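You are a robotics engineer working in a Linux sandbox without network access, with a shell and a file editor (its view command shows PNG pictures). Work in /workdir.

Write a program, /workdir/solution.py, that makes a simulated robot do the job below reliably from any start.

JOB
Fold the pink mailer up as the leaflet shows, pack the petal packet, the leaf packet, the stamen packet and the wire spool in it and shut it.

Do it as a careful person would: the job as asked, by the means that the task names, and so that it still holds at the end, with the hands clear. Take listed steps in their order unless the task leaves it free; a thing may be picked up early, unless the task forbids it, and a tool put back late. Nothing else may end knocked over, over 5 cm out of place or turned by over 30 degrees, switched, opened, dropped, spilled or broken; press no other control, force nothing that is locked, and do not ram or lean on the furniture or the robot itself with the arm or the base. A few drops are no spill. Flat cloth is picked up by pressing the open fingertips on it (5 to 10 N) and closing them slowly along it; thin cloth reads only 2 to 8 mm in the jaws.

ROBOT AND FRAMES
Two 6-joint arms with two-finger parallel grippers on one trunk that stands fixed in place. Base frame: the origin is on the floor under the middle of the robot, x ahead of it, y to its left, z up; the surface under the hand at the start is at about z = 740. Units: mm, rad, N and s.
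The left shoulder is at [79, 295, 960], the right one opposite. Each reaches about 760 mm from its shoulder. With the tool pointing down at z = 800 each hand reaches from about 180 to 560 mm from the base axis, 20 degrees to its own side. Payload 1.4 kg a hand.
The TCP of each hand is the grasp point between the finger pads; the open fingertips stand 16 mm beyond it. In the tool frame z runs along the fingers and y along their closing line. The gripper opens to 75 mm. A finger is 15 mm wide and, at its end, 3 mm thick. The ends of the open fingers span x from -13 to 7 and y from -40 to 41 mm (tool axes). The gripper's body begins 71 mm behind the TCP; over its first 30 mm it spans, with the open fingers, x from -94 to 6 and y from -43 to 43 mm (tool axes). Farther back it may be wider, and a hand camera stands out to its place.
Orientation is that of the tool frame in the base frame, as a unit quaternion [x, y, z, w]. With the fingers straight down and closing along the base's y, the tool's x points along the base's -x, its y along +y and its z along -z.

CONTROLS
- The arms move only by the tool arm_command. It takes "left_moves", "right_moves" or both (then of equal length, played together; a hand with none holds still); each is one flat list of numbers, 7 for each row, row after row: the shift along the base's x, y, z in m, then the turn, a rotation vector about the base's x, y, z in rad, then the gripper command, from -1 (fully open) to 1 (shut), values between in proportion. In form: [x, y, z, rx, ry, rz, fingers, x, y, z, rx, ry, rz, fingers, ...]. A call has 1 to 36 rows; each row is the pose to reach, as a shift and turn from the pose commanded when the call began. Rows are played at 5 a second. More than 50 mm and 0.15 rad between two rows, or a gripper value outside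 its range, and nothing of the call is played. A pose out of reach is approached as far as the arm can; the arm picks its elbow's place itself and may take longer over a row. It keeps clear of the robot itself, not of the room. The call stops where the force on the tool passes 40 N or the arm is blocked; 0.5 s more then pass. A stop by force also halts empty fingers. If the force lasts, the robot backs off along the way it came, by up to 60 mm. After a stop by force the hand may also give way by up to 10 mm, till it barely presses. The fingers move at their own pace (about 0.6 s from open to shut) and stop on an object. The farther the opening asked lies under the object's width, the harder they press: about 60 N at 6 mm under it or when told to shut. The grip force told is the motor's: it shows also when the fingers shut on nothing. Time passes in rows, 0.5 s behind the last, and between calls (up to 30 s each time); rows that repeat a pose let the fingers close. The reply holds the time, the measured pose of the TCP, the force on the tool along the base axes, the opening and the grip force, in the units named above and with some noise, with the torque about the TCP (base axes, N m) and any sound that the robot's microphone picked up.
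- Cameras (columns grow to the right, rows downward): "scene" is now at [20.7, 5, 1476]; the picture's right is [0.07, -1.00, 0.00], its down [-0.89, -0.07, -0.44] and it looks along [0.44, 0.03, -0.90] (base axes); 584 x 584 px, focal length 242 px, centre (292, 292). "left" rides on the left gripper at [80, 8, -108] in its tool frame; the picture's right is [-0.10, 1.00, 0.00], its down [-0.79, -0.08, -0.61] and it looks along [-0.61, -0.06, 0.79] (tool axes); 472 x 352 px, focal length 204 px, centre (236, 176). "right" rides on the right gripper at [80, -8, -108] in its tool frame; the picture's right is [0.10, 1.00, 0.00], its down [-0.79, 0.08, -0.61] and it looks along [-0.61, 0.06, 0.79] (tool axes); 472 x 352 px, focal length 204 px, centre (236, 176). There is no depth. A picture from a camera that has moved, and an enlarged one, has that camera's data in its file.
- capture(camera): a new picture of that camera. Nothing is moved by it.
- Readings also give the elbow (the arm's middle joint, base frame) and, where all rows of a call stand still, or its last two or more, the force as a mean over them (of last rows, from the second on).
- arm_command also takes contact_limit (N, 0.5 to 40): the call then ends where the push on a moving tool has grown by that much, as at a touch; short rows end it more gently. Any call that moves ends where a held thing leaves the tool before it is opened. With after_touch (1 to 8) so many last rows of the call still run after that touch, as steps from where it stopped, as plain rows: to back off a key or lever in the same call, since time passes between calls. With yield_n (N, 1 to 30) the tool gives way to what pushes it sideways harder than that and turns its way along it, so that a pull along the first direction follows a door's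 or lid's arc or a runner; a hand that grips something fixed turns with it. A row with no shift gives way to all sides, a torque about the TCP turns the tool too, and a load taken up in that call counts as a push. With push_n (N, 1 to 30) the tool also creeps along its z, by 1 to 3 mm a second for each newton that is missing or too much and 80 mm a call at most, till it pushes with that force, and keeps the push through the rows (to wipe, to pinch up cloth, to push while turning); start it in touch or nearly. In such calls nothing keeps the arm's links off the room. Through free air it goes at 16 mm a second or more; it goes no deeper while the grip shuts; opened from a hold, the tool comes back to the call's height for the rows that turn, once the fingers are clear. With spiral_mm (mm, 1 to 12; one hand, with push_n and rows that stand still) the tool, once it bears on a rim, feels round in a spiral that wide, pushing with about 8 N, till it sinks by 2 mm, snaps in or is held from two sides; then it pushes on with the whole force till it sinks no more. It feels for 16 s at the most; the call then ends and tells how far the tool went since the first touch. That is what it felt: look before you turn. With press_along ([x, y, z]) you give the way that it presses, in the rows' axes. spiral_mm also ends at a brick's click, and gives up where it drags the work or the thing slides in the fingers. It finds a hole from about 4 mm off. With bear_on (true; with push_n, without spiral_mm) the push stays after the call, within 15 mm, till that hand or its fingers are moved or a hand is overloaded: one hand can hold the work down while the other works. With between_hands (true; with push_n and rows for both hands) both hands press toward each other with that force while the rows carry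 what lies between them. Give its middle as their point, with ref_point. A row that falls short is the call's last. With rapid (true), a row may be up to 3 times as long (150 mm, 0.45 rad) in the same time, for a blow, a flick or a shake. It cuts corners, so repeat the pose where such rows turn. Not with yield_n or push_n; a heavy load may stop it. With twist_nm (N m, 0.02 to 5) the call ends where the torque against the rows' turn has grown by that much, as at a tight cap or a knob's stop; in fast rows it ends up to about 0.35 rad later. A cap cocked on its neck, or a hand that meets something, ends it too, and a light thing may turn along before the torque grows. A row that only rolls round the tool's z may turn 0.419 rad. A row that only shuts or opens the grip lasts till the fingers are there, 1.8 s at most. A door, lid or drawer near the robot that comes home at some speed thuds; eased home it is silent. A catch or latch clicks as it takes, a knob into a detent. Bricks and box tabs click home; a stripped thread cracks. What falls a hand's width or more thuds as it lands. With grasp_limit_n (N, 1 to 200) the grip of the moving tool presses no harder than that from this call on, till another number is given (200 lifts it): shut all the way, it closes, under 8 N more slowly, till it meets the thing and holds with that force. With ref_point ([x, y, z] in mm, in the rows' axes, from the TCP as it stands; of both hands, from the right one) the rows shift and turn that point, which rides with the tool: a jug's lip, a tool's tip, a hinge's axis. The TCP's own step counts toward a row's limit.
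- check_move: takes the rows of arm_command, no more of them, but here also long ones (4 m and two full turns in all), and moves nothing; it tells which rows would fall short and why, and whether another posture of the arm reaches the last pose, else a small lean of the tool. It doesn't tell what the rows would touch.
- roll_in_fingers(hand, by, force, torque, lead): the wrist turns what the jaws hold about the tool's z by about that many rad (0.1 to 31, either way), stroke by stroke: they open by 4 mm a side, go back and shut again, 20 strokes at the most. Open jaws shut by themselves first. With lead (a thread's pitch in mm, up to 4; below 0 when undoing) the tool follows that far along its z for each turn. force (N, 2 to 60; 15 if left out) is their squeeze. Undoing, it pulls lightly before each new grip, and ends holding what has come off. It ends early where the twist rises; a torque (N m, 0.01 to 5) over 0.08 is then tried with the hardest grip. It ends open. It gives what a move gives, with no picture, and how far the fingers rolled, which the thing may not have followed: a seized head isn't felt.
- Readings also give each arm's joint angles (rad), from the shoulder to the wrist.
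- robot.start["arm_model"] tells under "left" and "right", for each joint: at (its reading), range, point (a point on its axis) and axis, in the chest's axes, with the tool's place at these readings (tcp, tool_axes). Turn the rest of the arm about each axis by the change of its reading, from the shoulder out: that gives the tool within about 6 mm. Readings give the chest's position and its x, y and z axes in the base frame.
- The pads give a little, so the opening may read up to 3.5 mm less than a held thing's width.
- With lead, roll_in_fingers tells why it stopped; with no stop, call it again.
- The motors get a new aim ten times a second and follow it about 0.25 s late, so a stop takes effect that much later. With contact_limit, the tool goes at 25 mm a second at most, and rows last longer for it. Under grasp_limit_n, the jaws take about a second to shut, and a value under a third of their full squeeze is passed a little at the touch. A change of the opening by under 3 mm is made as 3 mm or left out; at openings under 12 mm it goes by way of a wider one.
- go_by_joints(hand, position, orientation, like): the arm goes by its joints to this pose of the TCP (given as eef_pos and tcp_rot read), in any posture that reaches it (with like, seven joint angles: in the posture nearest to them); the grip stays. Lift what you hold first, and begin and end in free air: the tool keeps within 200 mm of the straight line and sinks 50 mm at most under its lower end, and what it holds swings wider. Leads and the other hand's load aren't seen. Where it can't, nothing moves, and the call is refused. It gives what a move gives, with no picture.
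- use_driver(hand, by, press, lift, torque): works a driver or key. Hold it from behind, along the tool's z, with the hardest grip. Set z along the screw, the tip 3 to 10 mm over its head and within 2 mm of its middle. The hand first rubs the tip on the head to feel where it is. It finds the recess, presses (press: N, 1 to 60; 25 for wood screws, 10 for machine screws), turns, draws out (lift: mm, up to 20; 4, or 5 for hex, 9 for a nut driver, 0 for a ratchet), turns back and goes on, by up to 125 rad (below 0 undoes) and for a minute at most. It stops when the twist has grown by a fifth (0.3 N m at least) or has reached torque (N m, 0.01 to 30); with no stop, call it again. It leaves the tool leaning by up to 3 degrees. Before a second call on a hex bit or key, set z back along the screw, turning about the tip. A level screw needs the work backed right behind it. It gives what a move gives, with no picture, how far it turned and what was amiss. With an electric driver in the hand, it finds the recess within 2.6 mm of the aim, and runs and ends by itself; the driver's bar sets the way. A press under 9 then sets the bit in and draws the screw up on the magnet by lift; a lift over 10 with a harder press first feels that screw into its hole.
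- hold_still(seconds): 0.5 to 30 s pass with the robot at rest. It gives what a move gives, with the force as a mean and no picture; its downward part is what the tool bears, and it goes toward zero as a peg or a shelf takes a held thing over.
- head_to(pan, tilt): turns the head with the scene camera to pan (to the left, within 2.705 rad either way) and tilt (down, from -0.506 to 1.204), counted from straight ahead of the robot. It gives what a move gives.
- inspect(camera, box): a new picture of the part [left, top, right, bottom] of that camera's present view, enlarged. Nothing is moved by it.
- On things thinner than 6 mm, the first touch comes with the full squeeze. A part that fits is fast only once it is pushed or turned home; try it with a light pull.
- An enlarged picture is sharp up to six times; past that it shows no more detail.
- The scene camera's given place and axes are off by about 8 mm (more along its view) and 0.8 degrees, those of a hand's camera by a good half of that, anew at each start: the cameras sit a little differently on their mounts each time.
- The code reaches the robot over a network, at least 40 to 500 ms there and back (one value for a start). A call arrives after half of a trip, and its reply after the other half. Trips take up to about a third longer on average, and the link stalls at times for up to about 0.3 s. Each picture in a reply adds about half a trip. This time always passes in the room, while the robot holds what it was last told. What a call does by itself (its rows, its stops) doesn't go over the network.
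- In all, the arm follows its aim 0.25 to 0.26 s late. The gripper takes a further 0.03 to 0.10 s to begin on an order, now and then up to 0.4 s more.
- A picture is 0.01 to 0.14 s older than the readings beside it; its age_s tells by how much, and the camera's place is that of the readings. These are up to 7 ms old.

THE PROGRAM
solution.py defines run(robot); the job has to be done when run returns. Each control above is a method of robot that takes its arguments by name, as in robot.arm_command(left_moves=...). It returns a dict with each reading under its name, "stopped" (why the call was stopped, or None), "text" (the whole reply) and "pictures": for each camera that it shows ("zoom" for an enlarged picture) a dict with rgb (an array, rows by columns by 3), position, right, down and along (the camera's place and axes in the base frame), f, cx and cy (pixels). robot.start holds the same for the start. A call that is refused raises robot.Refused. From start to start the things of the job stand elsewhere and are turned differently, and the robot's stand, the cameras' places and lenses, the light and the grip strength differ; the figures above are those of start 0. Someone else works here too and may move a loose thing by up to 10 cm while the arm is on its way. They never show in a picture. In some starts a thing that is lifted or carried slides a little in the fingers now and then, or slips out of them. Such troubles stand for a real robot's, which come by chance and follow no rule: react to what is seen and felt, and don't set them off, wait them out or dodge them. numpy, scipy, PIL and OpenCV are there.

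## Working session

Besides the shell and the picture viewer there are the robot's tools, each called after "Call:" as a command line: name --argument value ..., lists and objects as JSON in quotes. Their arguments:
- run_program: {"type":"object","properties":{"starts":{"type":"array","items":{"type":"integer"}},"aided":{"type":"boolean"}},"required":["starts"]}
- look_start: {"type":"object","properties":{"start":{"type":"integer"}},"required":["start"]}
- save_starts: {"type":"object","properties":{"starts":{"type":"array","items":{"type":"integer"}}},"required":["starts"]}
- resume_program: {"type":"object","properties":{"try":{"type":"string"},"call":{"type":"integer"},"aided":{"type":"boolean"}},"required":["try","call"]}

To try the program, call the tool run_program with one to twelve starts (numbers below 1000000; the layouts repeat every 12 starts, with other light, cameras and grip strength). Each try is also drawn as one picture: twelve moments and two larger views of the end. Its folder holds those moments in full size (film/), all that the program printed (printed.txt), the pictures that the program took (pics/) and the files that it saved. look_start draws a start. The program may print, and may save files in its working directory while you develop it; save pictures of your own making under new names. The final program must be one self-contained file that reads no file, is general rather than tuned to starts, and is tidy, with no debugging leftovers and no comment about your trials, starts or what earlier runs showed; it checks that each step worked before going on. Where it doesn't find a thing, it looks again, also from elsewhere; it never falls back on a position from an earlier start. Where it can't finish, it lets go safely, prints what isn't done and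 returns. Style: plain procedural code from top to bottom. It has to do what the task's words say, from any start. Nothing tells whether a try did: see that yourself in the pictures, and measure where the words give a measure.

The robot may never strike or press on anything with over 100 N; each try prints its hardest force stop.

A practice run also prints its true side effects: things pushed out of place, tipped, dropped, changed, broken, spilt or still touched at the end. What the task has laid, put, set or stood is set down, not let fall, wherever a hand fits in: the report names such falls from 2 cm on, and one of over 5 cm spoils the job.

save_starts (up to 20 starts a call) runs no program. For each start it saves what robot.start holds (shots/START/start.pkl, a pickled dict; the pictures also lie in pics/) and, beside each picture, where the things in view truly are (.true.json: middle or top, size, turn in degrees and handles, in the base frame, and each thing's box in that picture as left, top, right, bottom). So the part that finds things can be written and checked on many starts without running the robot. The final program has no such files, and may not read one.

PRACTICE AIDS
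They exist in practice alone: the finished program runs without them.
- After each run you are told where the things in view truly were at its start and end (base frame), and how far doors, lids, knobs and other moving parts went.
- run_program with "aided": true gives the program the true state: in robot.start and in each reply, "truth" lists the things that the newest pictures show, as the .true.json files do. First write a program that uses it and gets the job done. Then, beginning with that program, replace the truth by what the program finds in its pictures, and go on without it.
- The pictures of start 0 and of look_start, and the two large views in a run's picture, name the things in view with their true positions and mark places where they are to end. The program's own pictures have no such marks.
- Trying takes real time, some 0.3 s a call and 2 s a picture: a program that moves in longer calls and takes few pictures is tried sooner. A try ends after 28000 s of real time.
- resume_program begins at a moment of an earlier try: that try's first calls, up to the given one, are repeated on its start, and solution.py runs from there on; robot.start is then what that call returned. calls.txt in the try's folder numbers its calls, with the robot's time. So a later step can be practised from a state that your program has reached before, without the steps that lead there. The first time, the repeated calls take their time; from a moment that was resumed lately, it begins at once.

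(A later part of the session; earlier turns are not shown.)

```bash
cd /workdir; cat src/p3_steps.py
```

```text
# ---------------------------------------------------------------- way points on the card

def beside(h, out, Y, Z=0):
    """A point of the mailer's frame, this far out toward a hand's side."""
    return at(-SIDE[h] * out, Y, Z)


def behind(name, X, Y, gap, angles):
    """The point this far behind the middle of a panel's card, and the way in which a push there folds it."""
    p, normal = on_panel(name, X, Y, angles)
    return p - gap * normal, normal


def finger(p, R, g, toward=-UP):
    """The way point that brings one fingertip of the open hand to p: the one that lies farther toward a direction."""
    offset = np.sign(R[:, 1] @ toward) * g / 2
    return dict(p=p - offset * R[:, 1], R=R, g=g, at=vec(0, offset, 0))


def riding(h, name, X, Y, slant, angles=()):
    """The way point of a hand that has a panel between its jaws. It comes from its own side, and by `slant` from
    the panel's far end."""
    R, t = panel_poses({**mailer, **dict(angles)})[name]
    z, y = level(slant) * (SIDE[h], -1, 0), -SIDE[h] * UP
    return dict(p=t + R @ vec(-SIDE[h] * X, Y, 0), R=R @ np.column_stack([np.cross(y, z), y, z]), at=NONE, v=14)


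def bulge(R, normal):
    """How far the last 22 mm of the shut fingers stand out from their tip in a direction."""
    x, y, z = normal @ R
    return max(abs(y) * (3 + back / 7) + max(6 * x, -(5 + 0.86 * back) * x) - back * z for back in (0, 22))


def spring(angle, length, rest=0):
    """The moment (N mm) with which a crease of this length resists, when it is folded beyond where it rests."""
    return length * np.radians(np.clip(angle - rest, 0, 17 + 0.37 * max(angle - 17, 0)))


def drawn_back(point, distance, **more):
    """A way point on the way to another one, this far back along the fingers."""
    return dict(point, by=-distance * point['R'][:, 2], **more)


def take_panel(ways, grip, distance, g):
    """Bring open jaws round panels, along the fingers, and shut them."""
    move({h: [drawn_back(way, distance, g=g, swing=True, v=40), dict(way, v=20)] for h, way in ways.items()})
    move({h: dict(g=0, n=7) for h in ways}, grasp_limit_n=grip)


def leave(h, g, distance):
    """Way points that open the jaws and draw the hand back along its fingers."""
    return [dict(F=NONE, n=2), dict(g=g, n=3), dict(by=-distance * arms[h]['R'][:, 2], v=20)]


def expect(angles):
    """Note where creases should rest now; from here on, pictures are searched for them."""
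    mailer.update(angles)
    world['creased'] |= set(angles)


# ---------------------------------------------------------------- moving the mailer

def slide_blank(x, y, bearing):
    """Press two fingertips on the flat blank and draw it toward a place."""
    missing = wrap(bearing - mailer['bearing'])
    start, end = at(0, 45), vec(x - 20 * (abs(missing) > 30), y, TABLE) + 45 * level(bearing)
    angle = np.clip(2.3 * missing, -75, 75) * (start[0] - end[0] < 60)
    spots = {h: at(0, 15, 3) + 112 * SIDE[h] * level(90 - angle / 2) for h in HANDS}
    move({h: [dict(p=spots[h] + 60 * UP, R=tool(-60 * SIDE[h], 120 * SIDE[h], 22), g=0, at=NONE, swing=True, v=40),
              dict(p=spots[h] + 8 * UP)] for h in HANDS})
    paths = {h: [start + (end - start) * t + turn(UP, angle * t) @ (spots[h] - start) for t in np.linspace(0, 1, 9)]
             for h in HANDS}
    n = int(max(norm(path[1] - path[0]) for path in paths.values()) / 12) + 1
    move({h: [dict(p=path[0], n=2), dict(F=-3.5 * UP, n=2)]
          + [dict(p=b, F=-3.5 * UP + 1.6 * (b - a) / (norm(b - a) + 0.1), n=n) for a, b in zip(path, path[1:])]
          + [dict(n=1)] for h, path in paths.items()})
    move({h: [dict(F=NONE, n=2), dict(by=50 * UP, v=20)] for h in HANDS})
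    mailer['bearing'] += 0.42 * angle
    mailer['x'], mailer['y'], _ = end - along(0, 45)


def on_front(k, angle=88, lift=0):
    """The way point of the hand that has the front wall between its jaws."""
    X, Y, *stance = arms[k]['hold']
    return dict(p=on_panel('front', X, Y, {'front': angle})[0] + lift * UP, at=NONE, F=NONE,
                R=turn(along(1, 0), 90 - angle) @ aim(*stance))


def take_front(k, X=None):
    """Grip the front wall: with a hand that leans out to its side, or with an upright one at X."""
    Y = -89 if world['packed'] else -80.5
    arms[k]['hold'] = (-38 * SIDE[k], Y, -90 * SIDE[k], 90 * SIDE[k], 35) if X is None else (X, Y, 90)
    take_panel({k: on_front(k, min(90, mailer['front'] + 4))}, grip=40, distance=80, g=60)
    if not 0.3 < opening(k) < 8:
        raise Setback('the front wall is not between the jaws')
    arms[k]['hold'] = (local(where(k)[0])[0], *arms[k]['hold'][1:])


def carry(k, x, y, bearing):
    """Take the mailer to a place by its front wall, and hold it down there."""
    move({k: dict(on_front(k, lift=5), n=2)})
    mailer.update(x=x, y=y, bearing=bearing, front=88)
    move({k: [dict(on_front(k, lift=5), v=14), dict(on_front(k), n=2), dict(F=-8 * UP, n=2)]})
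    feel_place(k)


def feel_place(k):
    """Take the mailer's place from that of the hand on its front wall."""
    p, R = where(k)
    across = R[:, 1] * np.sign(R[:, 1] @ along(0, 1))
    mailer['bearing'] = np.degrees(np.arctan2(across[1], across[0]))
    mailer['x'], mailer['y'], _ = at(0, 0) + p - on_front(k)['p']


def work_place(step):
    """Where the mailer is to lie for a step, with all of it on the table: x, y and the lid's bearing."""
    x, margin, y, bearing = {'front': (390, 135, 40, -60), 'back': (388, 85, 48, -42), 'sides': (400, 115, 0, 0)}[step]
    return max(x, world['edge'] + margin), y, bearing


def lies_at(x, y, bearing):
    return np.hypot(mailer['x'] - x, mailer['y'] - y) < 18 and abs(wrap(mailer['bearing'] - bearing)) < 6


# ---------------------------------------------------------------- front and back wall

def pin_floor(k):
    p = at(0, 26, 3)
    move({k: [dict(p=p + 60 * UP, R=aim(90, -30, 25), g=0, at=NONE, swing=True), dict(p=p + 3 * UP, v=20)]},
         grasp_limit_n=200)
    move({k: [dict(p=p - 2 * UP, n=2), dict(F=-3 * UP, n=2), dict(F=-16 * UP, n=4)]})


def get_under_front():
    """The right hand grips the front wall's edge against a fingertip on the floor, and rolls it up a little;
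    a left finger slips under it."""
    def rolled(angle, g):
        R = turn(along(-1, 0), angle - 2.3) @ aim(90)
        return dict(finger(at(80, -50, 3), R, g, along(0, 1)), n=1)

    flat, start = aim(90, 180, 68), rolled(0, 75)
    move({RIGHT: [drawn_back(start, 70, swing=True, n=0), drawn_back(start, 4, v=20, n=0)],
          LEFT: [dict(finger(at(-80, -135, 60), flat, 75), swing=True), dict(finger(at(-80, -130, 8), flat, 75), v=20)]})
    move({RIGHT: [dict(start, at=0.2 * start['at'], n=2), dict(F=-16 * UP, n=5),
                  dict(rolled(0, 70), at=0.2 * start['at'], g=65, n=4)]}, grasp_limit_n=200)
    move({RIGHT: [*(dict(rolled(angle, 66), g=g) for angle, g in ((6, 62), (12, 62), (18, 59), (20, 59), (20, 59))),
                  dict(n=1), dict(by=along(0, -7, 2), g=75, F=NONE, n=4), dict(by=along(0, 15, 50))],
          LEFT: [dict(n=3), dict(finger(at(-80, -98, 7), flat, 75), n=2), dict(n=3), dict(by=3 * UP, n=1)]})


def push_front(angles, R, g, rest):
    for angle in angles:
        p, normal = behind('front', -60, -104.5, 3.5, {'front': angle})
        yield dict(finger(p, R(angle), g), F=normal * 1.2 * spring(angle, 205, rest) / 48, v=12)


def raise_front():
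    """Raise the front wall with a finger that lies flat under it."""
    def flat(_):
        return aim(90, 180, 68)

    expect({'front': 46})
    get_under_front()
    pin_floor(RIGHT)
    move({LEFT: [*push_front((25, 35, 50, 65, 80, 95, 102), flat, 75, 0)]})
    wait(2)
    move({LEFT: [*push_front((80, 65, 50), flat, 75, 50), dict(by=along(0, -50)), dict(by=50 * UP)],
          RIGHT: [dict(n=6), dict(F=NONE, n=2), dict(by=90 * UP)]})


def fold_front():
    """Bend the front wall well over, so that it stays upright."""
    def steeper(angle):
        return aim(90, 180, np.clip(180 - angle, 48, 55))

    rest = mailer['front']
    start = next(push_front([min(rest, 50) - 8], steeper, 0, 180))
    pin_floor(RIGHT)
    move({LEFT: [dict(start, by=along(0, -45, 50), swing=True), dict(start, by=along(0, -35)), dict(start, v=12)]})
    expect({'front': 82})
    move({LEFT: [*push_front((50, 65, 80, 100, 110, 120, 130, 138, 146), steeper, 0, rest)]})
    wait(6)
    move({LEFT: [*push_front((130, 115, 100, 85, 70), steeper, 0, 85), dict(by=along(0, -30, 70))],
          RIGHT: [dict(n=10), dict(F=NONE, n=2), dict(by=90 * UP)]})


def raise_back():
    """Lift the mailer by its front wall, lay its lid on a finger, and raise the back wall with that finger."""
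    def pushing(angles, rest):
        for angle in angles:
            lever = np.interp(angle, (10, 80), (105, 80))
            p, normal = behind('back', 74, 56.5 + lever, 3, {'back': angle})
            yield dict(finger(p, turn(along(1, 0), 0.6 * max(0, angle - 25)) @ aim(0, -90, 68), 75), v=12,
                       F=normal * (spring(angle, 205, rest) + 24 * level(angle)[0]) / lever)

    take_front(LEFT, -15)
    move({LEFT: dict(on_front(LEFT, 90, 110), v=15)})
    mailer.update(zip(('x', 'y', 'bearing'), work_place('back')))
    move({LEFT: dict(on_front(LEFT, 90, 110), v=12)})
    path = [finger(at(*p), aim(0, -90, 68), 75) for p in ((165, 168, 70), (158, 165, 6), (112, 165, 6), (76, 160, 8))]
    move({RIGHT: [dict(path[0], swing=True), dict(path[1], v=20)]})
    move({RIGHT: path[2:]}, speed=10)
    move({LEFT: [dict(on_front(LEFT, 90, 15), F=along(0, 0.7), v=15), dict(on_front(LEFT, 90), n=3), dict(n=2)]})
    feel_place(LEFT)
    inner = finger(at(-15, -28, 8), aim(90, 0, 1), 56, along(0, 1))
    move({LEFT: [dict(g=56, n=4), dict(inner, v=8), dict(by=-5 * UP, n=2), dict(F=-16 * UP, n=4)]})
    expect({'back': 56, 'lid': 5, 'left wing': 0, 'right wing': 10})
    move({RIGHT: [*pushing((20, 35, 50, 65, 80, 95, 105), 0)]})
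    wait(5)
    move({RIGHT: [*pushing((90, 75, 62), 65), dict(by=along(85, 0), F=NONE)]})
    move({LEFT: leave(LEFT, 56, 85)})


def fold_back():
    """Pin the left side of the blank and bend the back wall well over, so that it stays upright."""
    def pushing(lever, angles, rest):
        for angle in angles:
            p, normal = behind('back', 5, 56.5 + lever, 5, {'back': angle})
            yield dict(p=p, R=aim(45, -45, np.interp(angle, (60, 85, 110, 140), (72, 64, 50, 35))), g=0, v=12,
                       F=normal * 1.2 * (spring(angle, 205, rest) + 24 * level(angle)[0]) / lever)

    rest = mailer['back']
    start = dict(next(pushing(92, [min(rest, 60) - 6], 180)), F=NONE)
    move({RIGHT: [dict(p=at(165, 160, 60), R=aim(30, -60, 66), g=0, at=NONE, swing=True),
                  dict(p=at(25, 185, 55), R=start['R']), start],
          LEFT: [dict(p=at(-198, -10, 55), R=aim(), g=52, at=NONE, swing=True), dict(p=at(-198, -10, 8), v=20),
                 dict(by=-6 * UP, n=2), dict(F=-20 * UP, n=4)]}, grasp_limit_n=200)
    expect({'back': 92, 'left back ear': -24, 'right back ear': -24})
    move({RIGHT: [*pushing(92, (55, 70, 85, 100, 110, 120, 130, 138), rest)]})
    wait(2)
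    move({RIGHT: [*pushing(92, (120, 105, 90, 70), 80), *pushing(56, [64], 80)]})
    move({RIGHT: [*pushing(56, (85, 100, 115, 130, 140, 150, 160), 70)]})
    wait(4)
    move({RIGHT: dict(F=1.5 * arms[RIGHT]['F'], n=4)})
    wait(8)
    move({RIGHT: [*pushing(56, (140, 120, 105, 90, 75), 92), dict(by=along(60, 50, 30), F=NONE)]})
    move({LEFT: [dict(F=NONE, n=2), dict(by=along(-10, 0, 80))]})


def bring(step):
    take_front(LEFT, -15)
    carry(LEFT, *work_place(step))
    move({LEFT: leave(LEFT, 56, 85)})


# ---------------------------------------------------------------- ears and side walls

def fold_ear(h, name):
    """Push an ear in, well past square, with the shut fingers."""
    def pushing(angles, rest, gap=0):
        for angle in angles:
            stance = (75, 90, 40) if front else [np.interp(angle, (20, 135), ends)
                                                 for ends in ((15, 5), (100, 172), (50, 45))]
            R, (p, normal) = aim(*stance, h=h), on_panel(name, -133 * SIDE[h], -86 if front else 86, {name: angle})
            yield dict(p=p - normal * (1.5 + gap + bulge(R, normal)), R=R, g=0, at=NONE, v=12,
                       F=normal * spring(angle, 57, rest) / 38)

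    front, rest, out = 'front' in name, mailer[name], -SIDE[h]
    start = next(pushing([min(rest, 0) - 8], 0, 10 if front else 20))
    move({h: [dict(start, by=along(60 * out, 0, 50), swing=True, v=40), dict(start, by=along(30 * out, 0, 5)),
              dict(start, v=20)]}, grasp_limit_n=200)
    expect({name: 88})
    move({h: [*pushing((min(rest, 0), 10, 30, 50, 70, 90, 110, 128, 138, 146), rest)]})
    wait(4)
    move({h: [*pushing((130, 110, 90, 70), 92), dict(by=along(50 * out, -10, 30), F=NONE)]})


def fold_ears(h):
    k = OTHER[h]
    take_front(k)
    carry(k, *work_place('sides'))
    for name in open_ears(h):
        fold_ear(h, name)
    move({k: leave(k, 56, 85)})


def open_ears(h):
    return [name for name in (h + ' front ear', h + ' back ear') if mailer[name] < 65]


def right_lid(h):
    """Grip a wing, pull the back wall upright by it, and bend it and the lid back, out of the side wall's way."""
    def gripping(back, lid, wing):
        return riding(h, name, 110, 183, 35, {'back': back, 'lid': lid, name: wing})

    k, name, x = OTHER[h], h + ' wing', work_place('sides')[0]
    take_front(k)
    carry(k, x - 10, 0, 20 * SIDE[h])
    take_panel({h: gripping(mailer['back'], mailer['lid'], mailer[name])}, grip=40, distance=70, g=70)
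    peak = gripping(93, -10, -27)
    crease = (on_panel('lid', -87 * SIDE[h], 119.5, {'back': 93})[0] - peak['p']) @ peak['R']
    move({h: [gripping(85, -3, 0), dict(peak, F=along(0, -3.2), at=crease), dict(n=10)],
          k: [dict(n=2), dict(F=along(0, 2.5, -10), n=5)]})
    expect({'back': 88, 'lid': -3, name: -10})
    move({h: dict(gripping(89, -5, -12), F=along(0, -0.5)), k: dict(F=-8 * UP, n=2)})
    move({h: leave(h, 50, 75)})
    carry(k, x, 0, 0)
    move({k: leave(k, 56, 85)})


def side_angles(h, outer, top, inner):
    return {h + ' outer': outer, h + ' top': top, h + ' inner': inner}


def raise_side(h):
    """Tilt the mailer, lay its side on a finger, and raise the outer wall with that finger."""
    def pushing(angles, rest):
        for angle in angles:
            p, normal = behind(h + ' inner', -195 * SIDE[h], -8, 3, side_angles(h, min(angle, 90), max(angle - 90, 0), 0))
            yield dict(finger(p, flat, 75), F=normal * spring(angle, 115, rest) / 97, v=12)

    k = OTHER[h]
    take_front(k)
    carry(k, *work_place('sides'))
    flat, down = aim(0, 90, 68, h), dict(p=arms[k]['p'], R=arms[k]['R'], n=5)
    tilt, edge = turn(along(0, SIDE[h]), 7.5), beside(k, 98, 0)
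    move({h: [dict(finger(beside(h, 250, -8, 70), flat, 75), swing=True),
              dict(finger(beside(h, 245, -8, 8), flat, 75), v=20)],
          k: [dict(F=NONE, n=2), dict(p=edge + tilt @ (down['p'] - edge), R=tilt @ down['R'], n=5)]})
    move({h: dict(finger(beside(h, 195, -8, 10), flat, 75), v=12)})
    move({k: [down, dict(F=-12 * UP, n=3)]})
    expect(side_angles(h, 48, 0, 0))
    move({h: [*pushing((20, 35, 50, 65, 80, 90, 110), 0)]})
    wait(2)
    move({h: [*pushing((80, 60), 50), dict(by=along(-60 * SIDE[h], 0), F=NONE)]})
    move({k: leave(k, 56, 85)})


def fold_side(h):
    """Fold the inner wall over the ears and down, pinch the two walls together and press their tabs home."""
    def pushing(outer, top, inner, g, lean, force):
        p, normal = behind(h + ' inner', -207 * SIDE[h], -8, 4, side_angles(h, outer, top, inner))
        R = turn(along(0, -SIDE[h]), lean) @ aim(0, 180, 35, h)
        return dict(finger(p, R, g, along(SIDE[h], 0)), F=normal * force, v=10)

    def astride(outer):
        p, normal = behind(h + ' outer', -147 * SIDE[h], -8, 4, {h + ' outer': outer})
        R = turn(along(0, -SIDE[h]), min(90 - outer, 38)) @ aim(0, 180, 35, h)
        return dict(finger(p, R, 52, -normal), F=normal * spring(outer, 115, rest) / 49, v=10)

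    k, rest = OTHER[h], mailer[h + ' outer']
    if mailer[h + ' top'] + mailer[h + ' inner'] < 50:
        way = [pushing(*stage) for stage in (
            (38, 0, 0, 52, 38, 0), (55, 0, 0, 52, 32, 0.3), (72, 0, 0, 52, 22, 0.6), (90, 0, 0, 52, 12, 1),
            (90, 25, 15, 52, 5, 2), (90, 45, 30, 52, 0, 2), (90, 60, 45, 52, 0, 2))]
        approach = along(-45 * SIDE[h], 0, 10)
    else:
        way = [astride(outer) for outer in np.linspace(rest - 8, 92, 5)]
        approach = -60 * way[0]['R'][:, 2]
    take_front(k)
    carry(k, *work_place('sides'))
    move({h: [dict(way[0], by=approach, swing=True, v=30), dict(way[0], v=15)], k: dict(F=-12 * UP, n=3)},
         grasp_limit_n=200)
    expect(side_angles(h, 50, 40, 60))
    world['listening'] = h
    move({h: way[1:]})
    move({h: [pushing(90, top, inner, g, 0, 2) for top, inner, g in ((75, 50, 52), (80, 60, 44), (80, 75, 34), (80, 86, 26))]})
    move({h: [dict(p=beside(h, 95, -8, 30), g=18, F=NONE, at=NONE, n=2), dict(by=4 * UP, g=0, n=3), dict(n=8)]},
         grasp_limit_n=40)
    if opening(h) < 14:
        expect(side_angles(h, 90, 75, 105))
        move({h: [dict(g=13, n=2), dict(g=0, n=7), dict(by=-3 * UP, F=-14 * UP, n=6), dict(n=1)]}, grasp_limit_n=8)
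    move({h: leave(h, 40, 70)})
    move({k: leave(k, 56, 85)})


def locked(h):
    return world['clicks'][h] >= 2


def press_side(h):
    """Press on the top of a side wall till its tabs click."""
    world['listening'] = h
    move({h: [dict(p=beside(h, 93, -20, 95), R=aim(-90, 90, 10, h), g=16, at=NONE, swing=True),
              dict(p=beside(h, 93, -20, 70), v=15)]}, grasp_limit_n=200)
    move({h: [dict(by=-5 * UP, n=2), dict(F=-10 * UP, n=3)]})
    for force in (16, 21, 25, 29):
        if not locked(h):
            move({h: [dict(F=-force * UP, n=3), dict(n=1)]})
    move({h: [dict(F=NONE, n=3), dict(by=50 * UP, v=20)]})


# ---------------------------------------------------------------- the lid

def fold_tuck():
    """Grip the tuck flap from the side and bend it well over."""
    def gripping(lid, tuck, force=0):
        return dict(riding(LEFT, 'tuck', 62, 260, 40, {'lid': lid, 'tuck': tuck}), F=along(0, force))

    take_front(RIGHT)
    carry(RIGHT, 410, -15, -10)
    start = gripping(mailer['lid'], mailer['tuck'])
    move({LEFT: [dict(start, by=along(-55, 0), g=60, swing=True, v=40), dict(start, v=20)]})
    move({LEFT: dict(g=0, n=6)}, grasp_limit_n=40)
    expect({'tuck': 66, 'lid': -6})
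    move({LEFT: [gripping(*stage) for stage in ((8, 20), (10, 45), (0, 70, 1), (-14, 93, 2), (-28, 116, 2.8))]})
    wait(5)
    move({LEFT: [gripping(-10, 90, 1), gripping(2, 66)]})
    move({LEFT: leave(LEFT, 40, 60)})
    carry(RIGHT, 420, 0, 0)
    move({RIGHT: leave(RIGHT, 56, 85)})


def fold_wings():
    """Grip both wings, fold them in and lead them into the box; then lower the lid on by its edge."""
    def gripping(h, wing, lid, x, slant=32, force=0):
        angles = {h + ' wing': wing, 'lid': lid, 'x': x}
        return dict(riding(h, h + ' wing', 125, 174, slant, angles), F=-force * UP)

    def let_go(h):
        return [dict(g=22, F=NONE, n=3), dict(by=-40 * arms[h]['R'][:, 2], v=15), dict(by=along(-60 * SIDE[h], 0, 30))]

    def over_edge(lid, height=0, force=0):
        return dict(p=on_panel('lid', 20, 229.6, {'lid': lid})[0] + (height - 1) * UP, R=aim(70, -125, 35), g=18,
                    F=-force * UP, v=12)

    x = mailer['x']
    take_panel({h: gripping(h, mailer[h + ' wing'], mailer['lid'], x) for h in HANDS}, grip=25, distance=50, g=50)
    expect({'lid': 45, 'left wing': 88, 'right wing': 88})
    mailer.update(x=535, y=0, bearing=0)
    for stages in (((15, 0, x), (35, 0, 450), (55, 0, 480), (75, 2, 515), (92, 7, 535)),
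                   ((92, 17, 535, 32, 0.5), (92, 27, 535, 33, 1))):
        move({h: [dict(gripping(h, *stage), n=4) for stage in stages] for h in HANDS})
    move({LEFT: dict(F=-2.5 * UP, n=3), RIGHT: let_go(RIGHT)})
    move({RIGHT: [dict(over_edge(26, 40), by=along(60, 0), swing=True, v=30), over_edge(26, 30), over_edge(26, 3),
                  over_edge(30, 0, 2)]})
    move({LEFT: let_go(LEFT)})
    move({RIGHT: [over_edge(lid, 0, 3) for lid in (38, 47, 57)]})
    wait(5)
    move({RIGHT: [dict(by=30 * UP, F=NONE, v=5), dict(by=along(40, 0, 50))]})


def shut_lid():
    """Pin the box, push the tuck flap in behind the front wall with one finger and press the lid down with the other."""
    def on_tuck(lid, tuck, gap=0, g=36, steep=55):
        p, normal = on_panel('tuck', 0, 263, {'lid': lid, 'tuck': tuck})
        moment = 164 * np.clip(np.radians(tuck - rest + 22), 0, 0.58 + 0.004 * tuck) * (tuck > rest)
        down, back, _ = level(min(tuck + lid - 90, steep))
        return dict(finger(p - normal * (gap + 3 + 3 * max(0, -normal[2] - 0.6)), R, g), n=3,
                    F=moment / 34 * along(0, back, -down))

    def on_lid(lid, g, force):
        p, normal = behind('lid', 0, 209, 2.5, {'lid': lid})
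        return dict(finger(p, R, g, UP), F=normal * force, n=3)

    lid, rest, R = mailer['lid'], mailer['tuck'], aim(90, 180, 48)
    R = turn(R[:, 1] * np.sign(R[2, 1]), 15) @ R
    move({LEFT: [dict(p=at(-150, 0, 85), R=aim(90, 90, 35), g=56, at=NONE, swing=True), dict(p=at(-105, 0, 76), v=20),
                 dict(p=at(-91.5, 0, 74), n=3), dict(by=-5 * UP, n=2), dict(F=-5 * UP, n=2), dict(F=-22 * UP, n=4)],
          RIGHT: [dict(on_tuck(lid, rest, 50), swing=True, n=0), dict(on_tuck(lid, rest, 8), v=20, n=0)]},
         grasp_limit_n=200)
    expect({'lid': 90, 'tuck': 90})
    move({RIGHT: [on_tuck(*stage) for stage in ((lid, rest), (lid + 1, 80), (lid + 2, 92), (46, 104), (47, 116))]})
    move({RIGHT: [on_tuck(*stage, 0, 33, 50) for stage in ((54, 116), (61, 114), (68, 112))]})
    move({RIGHT: [on_lid(*stage) for stage in ((70, 45, 2.5), (74, 60, 3), (82, 60, 3), (90, 60, 3.5), (92, 60, 7))]})
    move({LEFT: [dict(F=NONE, n=3), dict(by=along(-30, 0, 40))]})
    wait(5)
    move({RIGHT: [dict(F=NONE, n=3), dict(by=along(0, -10, 15), v=5), dict(by=along(30, -10, 70))]})
```

```bash
cd /workdir; cat src/p4_things.py src/p5_main.py src/harness.py; cat src/b.sh dev/s.sh dev/l.sh
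```

```text
# ---------------------------------------------------------------- the things to pack

# For each thing, in the order of packing: where the fingertips come down in the box, how far they then slide, the
# hand's lean, and how far in front of the thing's middle they grip it.
SLOTS = {'petal packet': ((-41, 0), (0, 0), 30, 5), 'leaf packet': ((14, 0), (-19, 0), 30, 4),
         'stamen packet': ((43, 6), (0, 5), 30, 13), 'wire spool': ((45, -27), (0, 4), 18, 0)}
GRIP_HEIGHT = 6


def nearer_hand(place):
    return LEFT if place[1] > 0 else RIGHT


def find_things():
    """Note the place of each thing that lies in view outside the box."""
    clear_view()
    overview = table_view()
    places = {name: locate(name, overview) for name in SIZES if name not in world['packed']}
    world['things'] = {name: place for name, place in places.items() if place is not None}
    stand_by()


def free_of_others(name, points, margin):
    return all(norm(np.array(points)[:, :2] - place[:2]).min() > np.hypot(*SIZES[other][:2]) / 2 + margin
               for other, place in world['things'].items() if other != name)


def round_thing(place, twist, span, lean, ahead):
    """The way point of the open hand round a thing, rolled by `twist` against it."""
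    roll = place[2] + twist
    return dict(p=vec(*place[:2], TABLE + GRIP_HEIGHT) - ahead * level(roll), R=tool(roll, roll + 180, lean),
                g=min(span + 28, 75), at=NONE)


def choose_grip(h, name, place, leans, exact, ahead=0):
    """The last arguments of round_thing() for a grip that the hand can take, or None.
    If exact, the jaws close squarely on the long sides."""
    length, width, _ = SIZES[name]
    if length == width:
        twists = [(wrap(roll - place[2]), width) for roll in (0, -30, 30, -60, 60, -90, 90, -120, 120)]
    else:
        twists = [(0, width)] + [(12, width), (-12, width), (90, length)] * (not exact)
        twists = [(twist + flip, span) for twist, span in twists for flip in (0, 180)]
    for grip in ((*twist, lean, ahead) for twist in twists for lean in leans):
        p, R, g, _ = round_thing(place, *grip).values()
        if (free_of_others(name, [p + R[:, 1] * g / 2, p - R[:, 1] * g / 2], 10)
                and within_reach(h, p, R) and within_reach(h, p + 40 * UP, R)):
            return grip
    return None


def take_thing(h, name, *manner):
    """Hover over a thing till the hand's camera shows it at rest, grip it and lift it a little."""
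    place = world['things'][name]
    for _ in range(4):
        grip = choose_grip(h, name, place, *manner)
        if grip is None:
            break
        move({h: [dict(round_thing(place, *grip), by=40 * UP, swing=True), dict(n=1)]}, speed=40)
        before = place
        place = find_thing(placed(hand_view(h), arms[h]['true'], arms[h]['errors']), name, arms[h]['colours'])
        if place is None:
            break
        place[2] = before[2] + wrap(place[2] - before[2], 180) * (name != 'wire spool')
        if norm(place - before) < 16:
            point = round_thing(place, *grip)
            move({h: [dict(point, by=28 * UP, n=2), dict(point, v=12)]})
            move({h: dict(g=0, n=7)}, grasp_limit_n=12)
            if not -7 < opening(h) - grip[1] < 6:
                break
            move({h: dict(by=28 * UP, v=14)})
            return grip
    raise Setback(f'the {name} could not be gripped')


def set_down(h, name, way, clearance):
    """Carry what the hand holds along way points, set it down and let go."""
    move({h: way}, speed=25)
    if opening(h) < SIZES[name][1] - 8:
        raise Setback(f'the {name} has slipped out')
    move({h: [dict(F=-1.0 * UP, n=2), dict(g=opening(h) + clearance, n=4), dict(F=NONE, n=1), dict(by=90 * UP, v=18)]})


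def park(name):
    """Put a thing aside, out of the way of the folding and ready to be packed."""
    h = nearer_hand(world['things'][name])
    spots = [vec(max(365, world['edge'] + 60) + x, y * SIDE[h], TABLE + GRIP_HEIGHT)
             for y in (440, 480) for x in (0, 105, 50, 150)]
    spots = [spot for spot in spots if free_of_others(name, [spot], 55)
             and on_table([spot[:2] + 35 * level(bearing)[:2] for bearing in (0, 90, 180, 270)]).all()]
    if not spots:
        raise Setback(f'there is no room for the {name}')
    twist, _, lean, _ = take_thing(h, name, (15, 0, 30, -24, 40), False)
    rolls = (-30 * SIDE[h], 0) if name == 'wire spool' else sorted((wrap(twist), wrap(twist + 180)), key=abs)
    poses = [(spot, tool(roll + off, roll + off + 180, lean)) for off in (0, 25, -25, 50, -50, 90)
             for spot in spots for roll in rolls]
    p, R = next((pose for pose in poses if within_reach(h, *pose)), (arms[h]['p'] - 28 * UP, arms[h]['R']))
    set_down(h, name, [dict(p=p + 28 * UP, R=R, swing=True), dict(p=p, v=10)], 20)


def packing_grip(name):
    """choose_grip()'s last arguments for a grip that fits into the box."""
    return SLOTS[name][2:3], True, SLOTS[name][3]


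def pack(name):
    """Take a thing, lift it over the side wall and set it down in its slot."""
    h, ((X, Y), slide, lean, _) = nearer_hand(world['things'][name]), SLOTS[name]
    take_thing(h, name, *packing_grip(name))
    set_down(h, name, [dict(p=beside(h, 190, Y - 15, 34), R=aim(0, 180, lean), swing=True),
                       dict(p=beside(h, 170, Y - 15, 88)), dict(p=at(X, Y - 15, 88)), dict(p=at(X, Y, 84), v=8),
                       dict(p=at(X, Y, 30), v=12), dict(by=-UP * (25 - GRIP_HEIGHT), v=7),
                       dict(by=along(*slide), n=5), dict(by=-2 * UP, n=2)], 9)


def in_box(view, name):
    for hull in coloured_patches(view, name, world['colours']):
        X, Y, _ = local(cast(view, hull[:, 0], TABLE + 20).mean(0))
        if abs(X) < 80 and abs(Y) < 50:
            return True
    return False


# ---------------------------------------------------------------- the job

def begin(robot):
    world.update({'robot': robot, 'reply': robot.start, 'scene': as_view(robot.start['pictures']['scene']),
                  'scene errors': np.zeros(6), 'creased': set(), 'clicks': Counter(), 'listening': None,
                  'tries': Counter(), 'things': {}, 'packed': [], 'calibrated': False})
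    for h in HANDS:
        model = arm_model(robot.start['arm_model'][h])
        arms[h] = dict(read=model, true=model, errors=np.zeros(18), F=NONE, at=NONE, way=np.zeros(6))
        take_stock(h)


def calibrate():
    """Bring the cameras and the arms into one frame, with the flat blank as their gauge."""
    clear_view()
    survey()
    calibrate_scene_camera()
    before = dict(mailer)
    for h in HANDS:
        calibrate_arm(h)
    look()
    if np.hypot(mailer['x'] - before['x'], mailer['y'] - before['y']) > 6:
        raise Setback('the blank was moved meanwhile')
    world['calibrated'] = True


def look():
    """See where the mailer is, how its creases stand and what lies in it."""
    stand_by()
    fixed = {name for h in filter(locked, HANDS)
             for name in ('front', 'back', h + ' front ear', h + ' back ear', *side_angles(h, 0, 0, 0))}
    for name in fixed:
        mailer[name] = 81 if 'top' in name else 99 if 'inner' in name else 90
    view = find_mailer([name for name in PANELS if name in world['creased'] - fixed])
    if all(map(locked, HANDS)) and mailer['tuck'] < 40:
        world['packed'] = [name for name in SIZES if in_box(view, name)]


def lid_in_way(h):
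    righted = locked(OTHER[h]) or world['tries']['right_lid', h] > world['tries']['fold_side', h]
    return not righted or mailer['back'] < 78 or mailer[h + ' wing'] > 6 or mailer['back'] + mailer['lid'] > 93


def next_step():
    """The first step of the job that is still to do, and its arguments; None when all is done."""
    if not world['calibrated']:
        return calibrate,
    unlocked = [h for h in (RIGHT, LEFT) if not locked(h)]
    if 'right front ear' not in world['creased']:
        if 'front' not in world['creased']:
            find_things()
            for name, (x, y, _) in sorted(world['things'].items(), key=lambda thing: -abs(thing[1][1])):
                if abs(y) < 410:
                    return park, name
        if mailer['front'] < 28:
            return (raise_front,) if lies_at(*work_place('front')) else (slide_blank, *work_place('front'))
        if mailer['front'] < (70 if 'back' not in world['creased'] else 50):
            return fold_front,
        if mailer['back'] < 30:
            return raise_back,
        if mailer['back'] < 76:
            return (fold_back,) if lies_at(*work_place('back')) else (bring, 'back')
    for h in unlocked:
        if open_ears(h):
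            return fold_ears, h
    for h in unlocked:
        if mailer[h + ' outer'] > 78:
            return press_side, h
        return right_lid if lid_in_way(h) else raise_side if mailer[h + ' outer'] < 30 else fold_side, h
    for name in SLOTS:
        if name not in world['packed']:
            find_things()
            if name not in world['things']:
                raise Setback(f'the {name} is not in view')
            place = world['things'][name]
            return pack if choose_grip(nearer_hand(place), name, place, *packing_grip(name)) else park, name
    if mailer['tuck'] < 45:
        return fold_tuck,
    if min(mailer[h + ' wing'] for h in HANDS) < 70 or mailer['lid'] < 20:
        return fold_wings,
    if mailer['lid'] < 84:
        return shut_lid,
    return None


def let_go():
    """After a setback: open the jaws a little, draw both hands back from the work and aim the arms anew."""
    for h in HANDS:
        take_stock(h)
    for h in HANDS:
        try:
            if arms[h]['p'][2] < TABLE + 170:
                move({h: dict(g=min(opening(h) + 25, 75), n=4)})
                move({h: dict(by=-70 * arms[h]['R'][:, 2] + 15 * UP, v=15)})
        except Setback:
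            pass
    for h in HANDS:
        try:
            aim_anew(h)
            move({h: dict(by=np.clip(TABLE + 150 - arms[h]['p'][2], 0, 50) * UP)})
            stand_by(h)
        except Setback:
            world['reply'] = world['robot'].go_by_joints(hand=h, position=[330, 380 * SIDE[h], 950],
                                                         orientation=[0, 1, 0, 0], like=[0.3 * SIDE[h], 0.2, 0, 1.7, 1.2, 1.57, 0])
            take_stock(h)


def run(robot):
    begin(robot)
    setbacks = 0
    while setbacks < 12:
        try:
            if world['calibrated']:
                look()
            step = next_step()
            if step is None:
                print('The mailer is folded, packed and shut.')
                return
            task = step[0].__name__, *step[1:]
            world['tries'][task] += 1
            if world['tries'][task] > (10 if step[0] is slide_blank else 5):
                break
            world['listening'] = None
            perform(step)
        except (Setback, robot.Refused) as setback:
            print('Setback:', setback)
            setbacks += 1
            let_go()
    print('Not done')


def perform(step):
    step[0](*step[1:])
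# ======== dev harness
import pickle,sys,time,base64,zlib,traceback
np.set_printoptions(precision=1,suppress=True,linewidth=220)
LOG=open('log.txt','w'); DEV=dict(truth={},shown={},rec=[],calls=0,states={},stop=None,zoom=(),resume=None,hook=None)
def log(*a): print(*a,file=LOG,flush=True)
SHORT={'front wall':'front','back wall':'back','lid':'lid','tuck flap':'tuck'}
for _s in HANDS: SHORT.update({_s+' outer wall':_s+' outer',_s+' wall top':_s+' top',_s+' inner wall':_s+' inner',_s+' front ear':_s+' front ear',_s+' back ear':_s+' back ear',_s+' lid wing':_s+' wing'})
def ab(k): return k.replace('left ','L').replace('right ','R').replace('front ear','fe').replace('back ear','be').replace('outer','O').replace('inner','I').replace('top','S').replace('wing','W').replace('front','F').replace('back','K').replace('bearing','b')
def short(s): return ' '.join('%s=%.0f'%(ab(k),v) for k,v in s.items() if abs(v)>.6)
def iv(v): return '(%s)'%','.join('%.0f'%x for x in v)
def true_shape():
    d={SHORT[n[12:]]:t['now'] for n,t in DEV['truth'].items() if 'now' in t}; t=DEV['truth'].get('pink mailer')
    if t:
        d.update(x=t['centre'][0],y=t['centre'][1],bearing=wrap(t['yaw']+90),tilt=t['tilt'])
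        if 'gauge' in DEV: d['x'],d['y'],_=mine(vec(d['x'],d['y'],0)); d['bearing']=wrap(d['bearing']+DEV['gauge'][0])
    return d
def mine(p): a,t,m=DEV['gauge']; return turn(UP,a)@(np.array(p,float)-t)+m
def true_things():
    s=true_shape(); out=[]
    for n in SIZES:
        t=DEV['truth'].get(n)
        if t and 'gauge' in DEV:
            p=mine(t['centre']); l=(p-vec(s['x'],s['y'],TABLE))@turn(UP,s['bearing']-90)
            out.append('%s%s%s'%(n[:2],'in'+iv([*l,wrap(t['yaw']-s['bearing'],180)]) if norm(l[:2])<110 else iv([*p[:2],p[2]-TABLE,wrap(t['yaw'],180)]),' tilt%d'%t['tilt'] if t['tilt']>3 else ''))
    return out
def news():
    s=true_shape(); ch={k:v for k,v in s.items() if abs(v-DEV['shown'].get(k,0))>1.6}; DEV['shown'].update(ch)
    return ' '.join('%s=%.0f'%(ab(k),v) for k,v in ch.items())
class Spy:
    def __init__(s,r): s.r=r; s.start=r.start; s.Refused=r.Refused; s.note(r.start)
    def note(s,r):
        for t in r.get('truth',[]): DEV['truth'][t['name']]=t
    def __getattr__(s,n):
        def f(**k):
            r=getattr(s.r,n)(**k); s.note(r); DEV['calls']+=1
            if n in('inspect','capture'):
                p=list(r['pictures'].values())[0]; DEV['rec'].append(dict(call=DEV['calls'],by=sys._getframe(2).f_code.co_name,kind=k['camera'],pic={a:b for a,b in p.items() if a!='rgb'},truth=true_shape(),mailer=dict(mailer)))
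            else:
                extra=[l for l in r['text'].splitlines() if l.startswith(('heard','stopped')) or 'reach' in l or 'leant' in l or 'short' in l]
                if extra: log('  NOTE',DEV['calls'],extra)
            return r
        return f
def who():
    f=sys._getframe(2); names=[]
    while f and f.f_code.co_name not in('perform','run'):
        if f.f_code.co_name not in('move','play','<module>','_play','wait'): names.append('%s:%d'%(f.f_code.co_name,f.f_lineno-f.f_code.co_firstlineno))
        f=f.f_back
    return names
_play=play
def play(steps,options):
    names=who(); want={h:steps[-1][h]['p'] for h in steps[0]}
    try: _play(steps,options)
    finally:
        if names and not any(n.startswith(('stand_by','calibrate','clear_view')) for n in names):
            log('  #%d %s'%(DEV['calls'],names[0]),*['%s%s e%s g%.0f f%.0f'%(h[0],iv(local(where(h)[0])),iv((where(h)[0]-want[h])@turn(UP,mailer['bearing']-90)),opening(h),norm(world['reply'][h+'_wrist_force'])) for h in want],'|',news())
    if any(n.split(':')[0] in DEV['zoom'] or n in DEV['zoom'] for n in names[:1]): scene_view([at(0,0,50)+190*level(b) for b in(0,90,180,270)])
_wait=wait
def wait(seconds): _wait(seconds); log('  #%d wait |'%DEV['calls'],news())
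def state():
    w={k:v for k,v in world.items() if k not in('robot','reply','scene','first view')}; f=world['first view']
    w['first view']={k:(np.uint8(v) if k in('pink','pale','table') else v) for k,v in f.items() if k not in('red','blue','bright')}
    return base64.b85encode(zlib.compress(pickle.dumps(dict(world=w,mailer=dict(mailer),gauge=DEV.get('gauge'),arms={h:{k:arms[h].get(k) for k in('read','errors','colours')} for h in HANDS})))).decode()
_look=look
def look():
    _look(); t=true_shape()
    if 'gauge' not in DEV and 'x' in t:
        m=DEV['cal']; DEV['gauge']=(wrap(m['bearing']-t['bearing']),vec(t['x'],t['y'],0),vec(m['x'],m['y'],0)); t=true_shape()
    DEV['shown']=dict(t); DEV['states'][DEV['calls']]=state(); dump()
    log('LOOK #%d t=%.0f'%(DEV['calls'],world['reply']['time_s']),short(mailer),'u%.3f'%DEV.get('un',0),'| ERR',' '.join('%s%+.0f'%(ab(k),wrap(mailer[k]-v)) for k,v in t.items() if k in mailer and abs(wrap(mailer[k]-v))>(2 if k in('x','y','bearing') else 4)),*([x for x in true_things() if 'in(' in x or 'tilt' in x]),world['packed'] or '')
_un=unexplained
def unexplained(view,shape): DEV['un']=_un(view,shape); return DEV['un']
_csc=calibrate_scene_camera
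def calibrate_scene_camera(): _csc(); DEV['cal']=dict(mailer)
_ft=find_things
def find_things(): _ft(); log('  things',*['%s%s'%(n[:2],iv(p)) for n,p in world['things'].items()],'| true',*true_things())
_f1=find_thing
def find_thing(view,name,colours):
    p=_f1(view,name,colours)
    if 'q' in view: log('  hand sees',name[:2],p if p is None else iv(p),'| true',*[x for x in true_things() if x[:2]==name[:2]])
    return p
_perform=perform
class Quit(BaseException): pass
def perform(step):
    if DEV['stop'] and DEV['stop'](step): raise Quit
    log('STEP',step[0].__name__,*[a if isinstance(a,str) else '%.0f'%a for a in step[1:]])
    try: _perform(step)
    except Setback as e: log('SETBACK',e); raise
def dump(): pickle.dump(dict(rec=DEV['rec'],states=DEV['states']),open('rec.pkl','wb'))
_begin=begin
def begin(robot):
    _begin(robot)
    if DEV['resume']:
        d=pickle.loads(zlib.decompress(base64.b85decode(DEV['resume']))); world.update(d['world']); mailer.update(d['mailer']); DEV['gauge']=d['gauge']; world['calibrated']=True
        for k in('pink','pale','table'): world['first view'][k]=np.float32(world['first view'][k])
        for h in HANDS:
            a=arms[h]; a.update(d['arms'][h]); a['true']=corrected(a['read'],a['errors']); take_stock(h); aim_anew(h)
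        if DEV['hook']: DEV['hook']()
_run=run
def run(robot):
    try: _run(Spy(robot))
    except Quit: log('QUIT')
    except Exception: log('CRASH',traceback.format_exc()); raise
    finally: dump(); log('END t=%.0f'%world['reply']['time_s'],short(true_shape()),*true_things())
#!/bin/bash
# b.sh ['dev python code'] [RUN CALL]: dev build
cd /workdir/src; cat p1_core.py p2_vision.py p3_steps.py p4_things.py p5_main.py harness.py > ../solution.py
echo "$1" >> ../solution.py
if [ -n "$2" ]; then python3 -c "
import pickle,glob;d=pickle.load(open(glob.glob('/workdir/runs/$2/rec.pkl')[0],'rb'))['states'];print('DEV[\"resume\"]=%r'%d[$3])" >> ../solution.py; fi
python3 -m pyflakes ../solution.py 2>/dev/null | grep -v redefinition | head; python3 -m py_compile ../solution.py
#!/bin/bash
# s.sh RUN starts...: one line per start: the steps taken
r=$1; shift
for s in "$@"; do echo -n "== $s: "; grep -E "^STEP|^SETBACK|heard|CRASH|^END" /workdir/runs/${r}_start$s/log.txt | sed -E 's/^STEP (slide_blank).*/slide/; s/^STEP //; s/ packet//; s/fold_/f_/; s/SETBACK (.{0,60}).*/[!\1]/; s/  NOTE ([0-9]+) \[.heard: (.*).\]/<\2>/' | tr '\n' ';' | cut -c1-1100; echo; done
#!/bin/bash
# l.sh RUN_start [grep -v pattern]: steps and looks only;  full log with -f
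d=/workdir/runs/$1
if [ "$2" = "-f" ]; then awk -v a="$3" -v b="$4" '{ if (match($0,/#[0-9]+/)) n=substr($0,RSTART+1,RLENGTH-1)+0; if (n>=a && n<=b) print }' $d/log.txt
else grep -v '^  #' $d/log.txt | cut -c1-${2:-260}; fi
```

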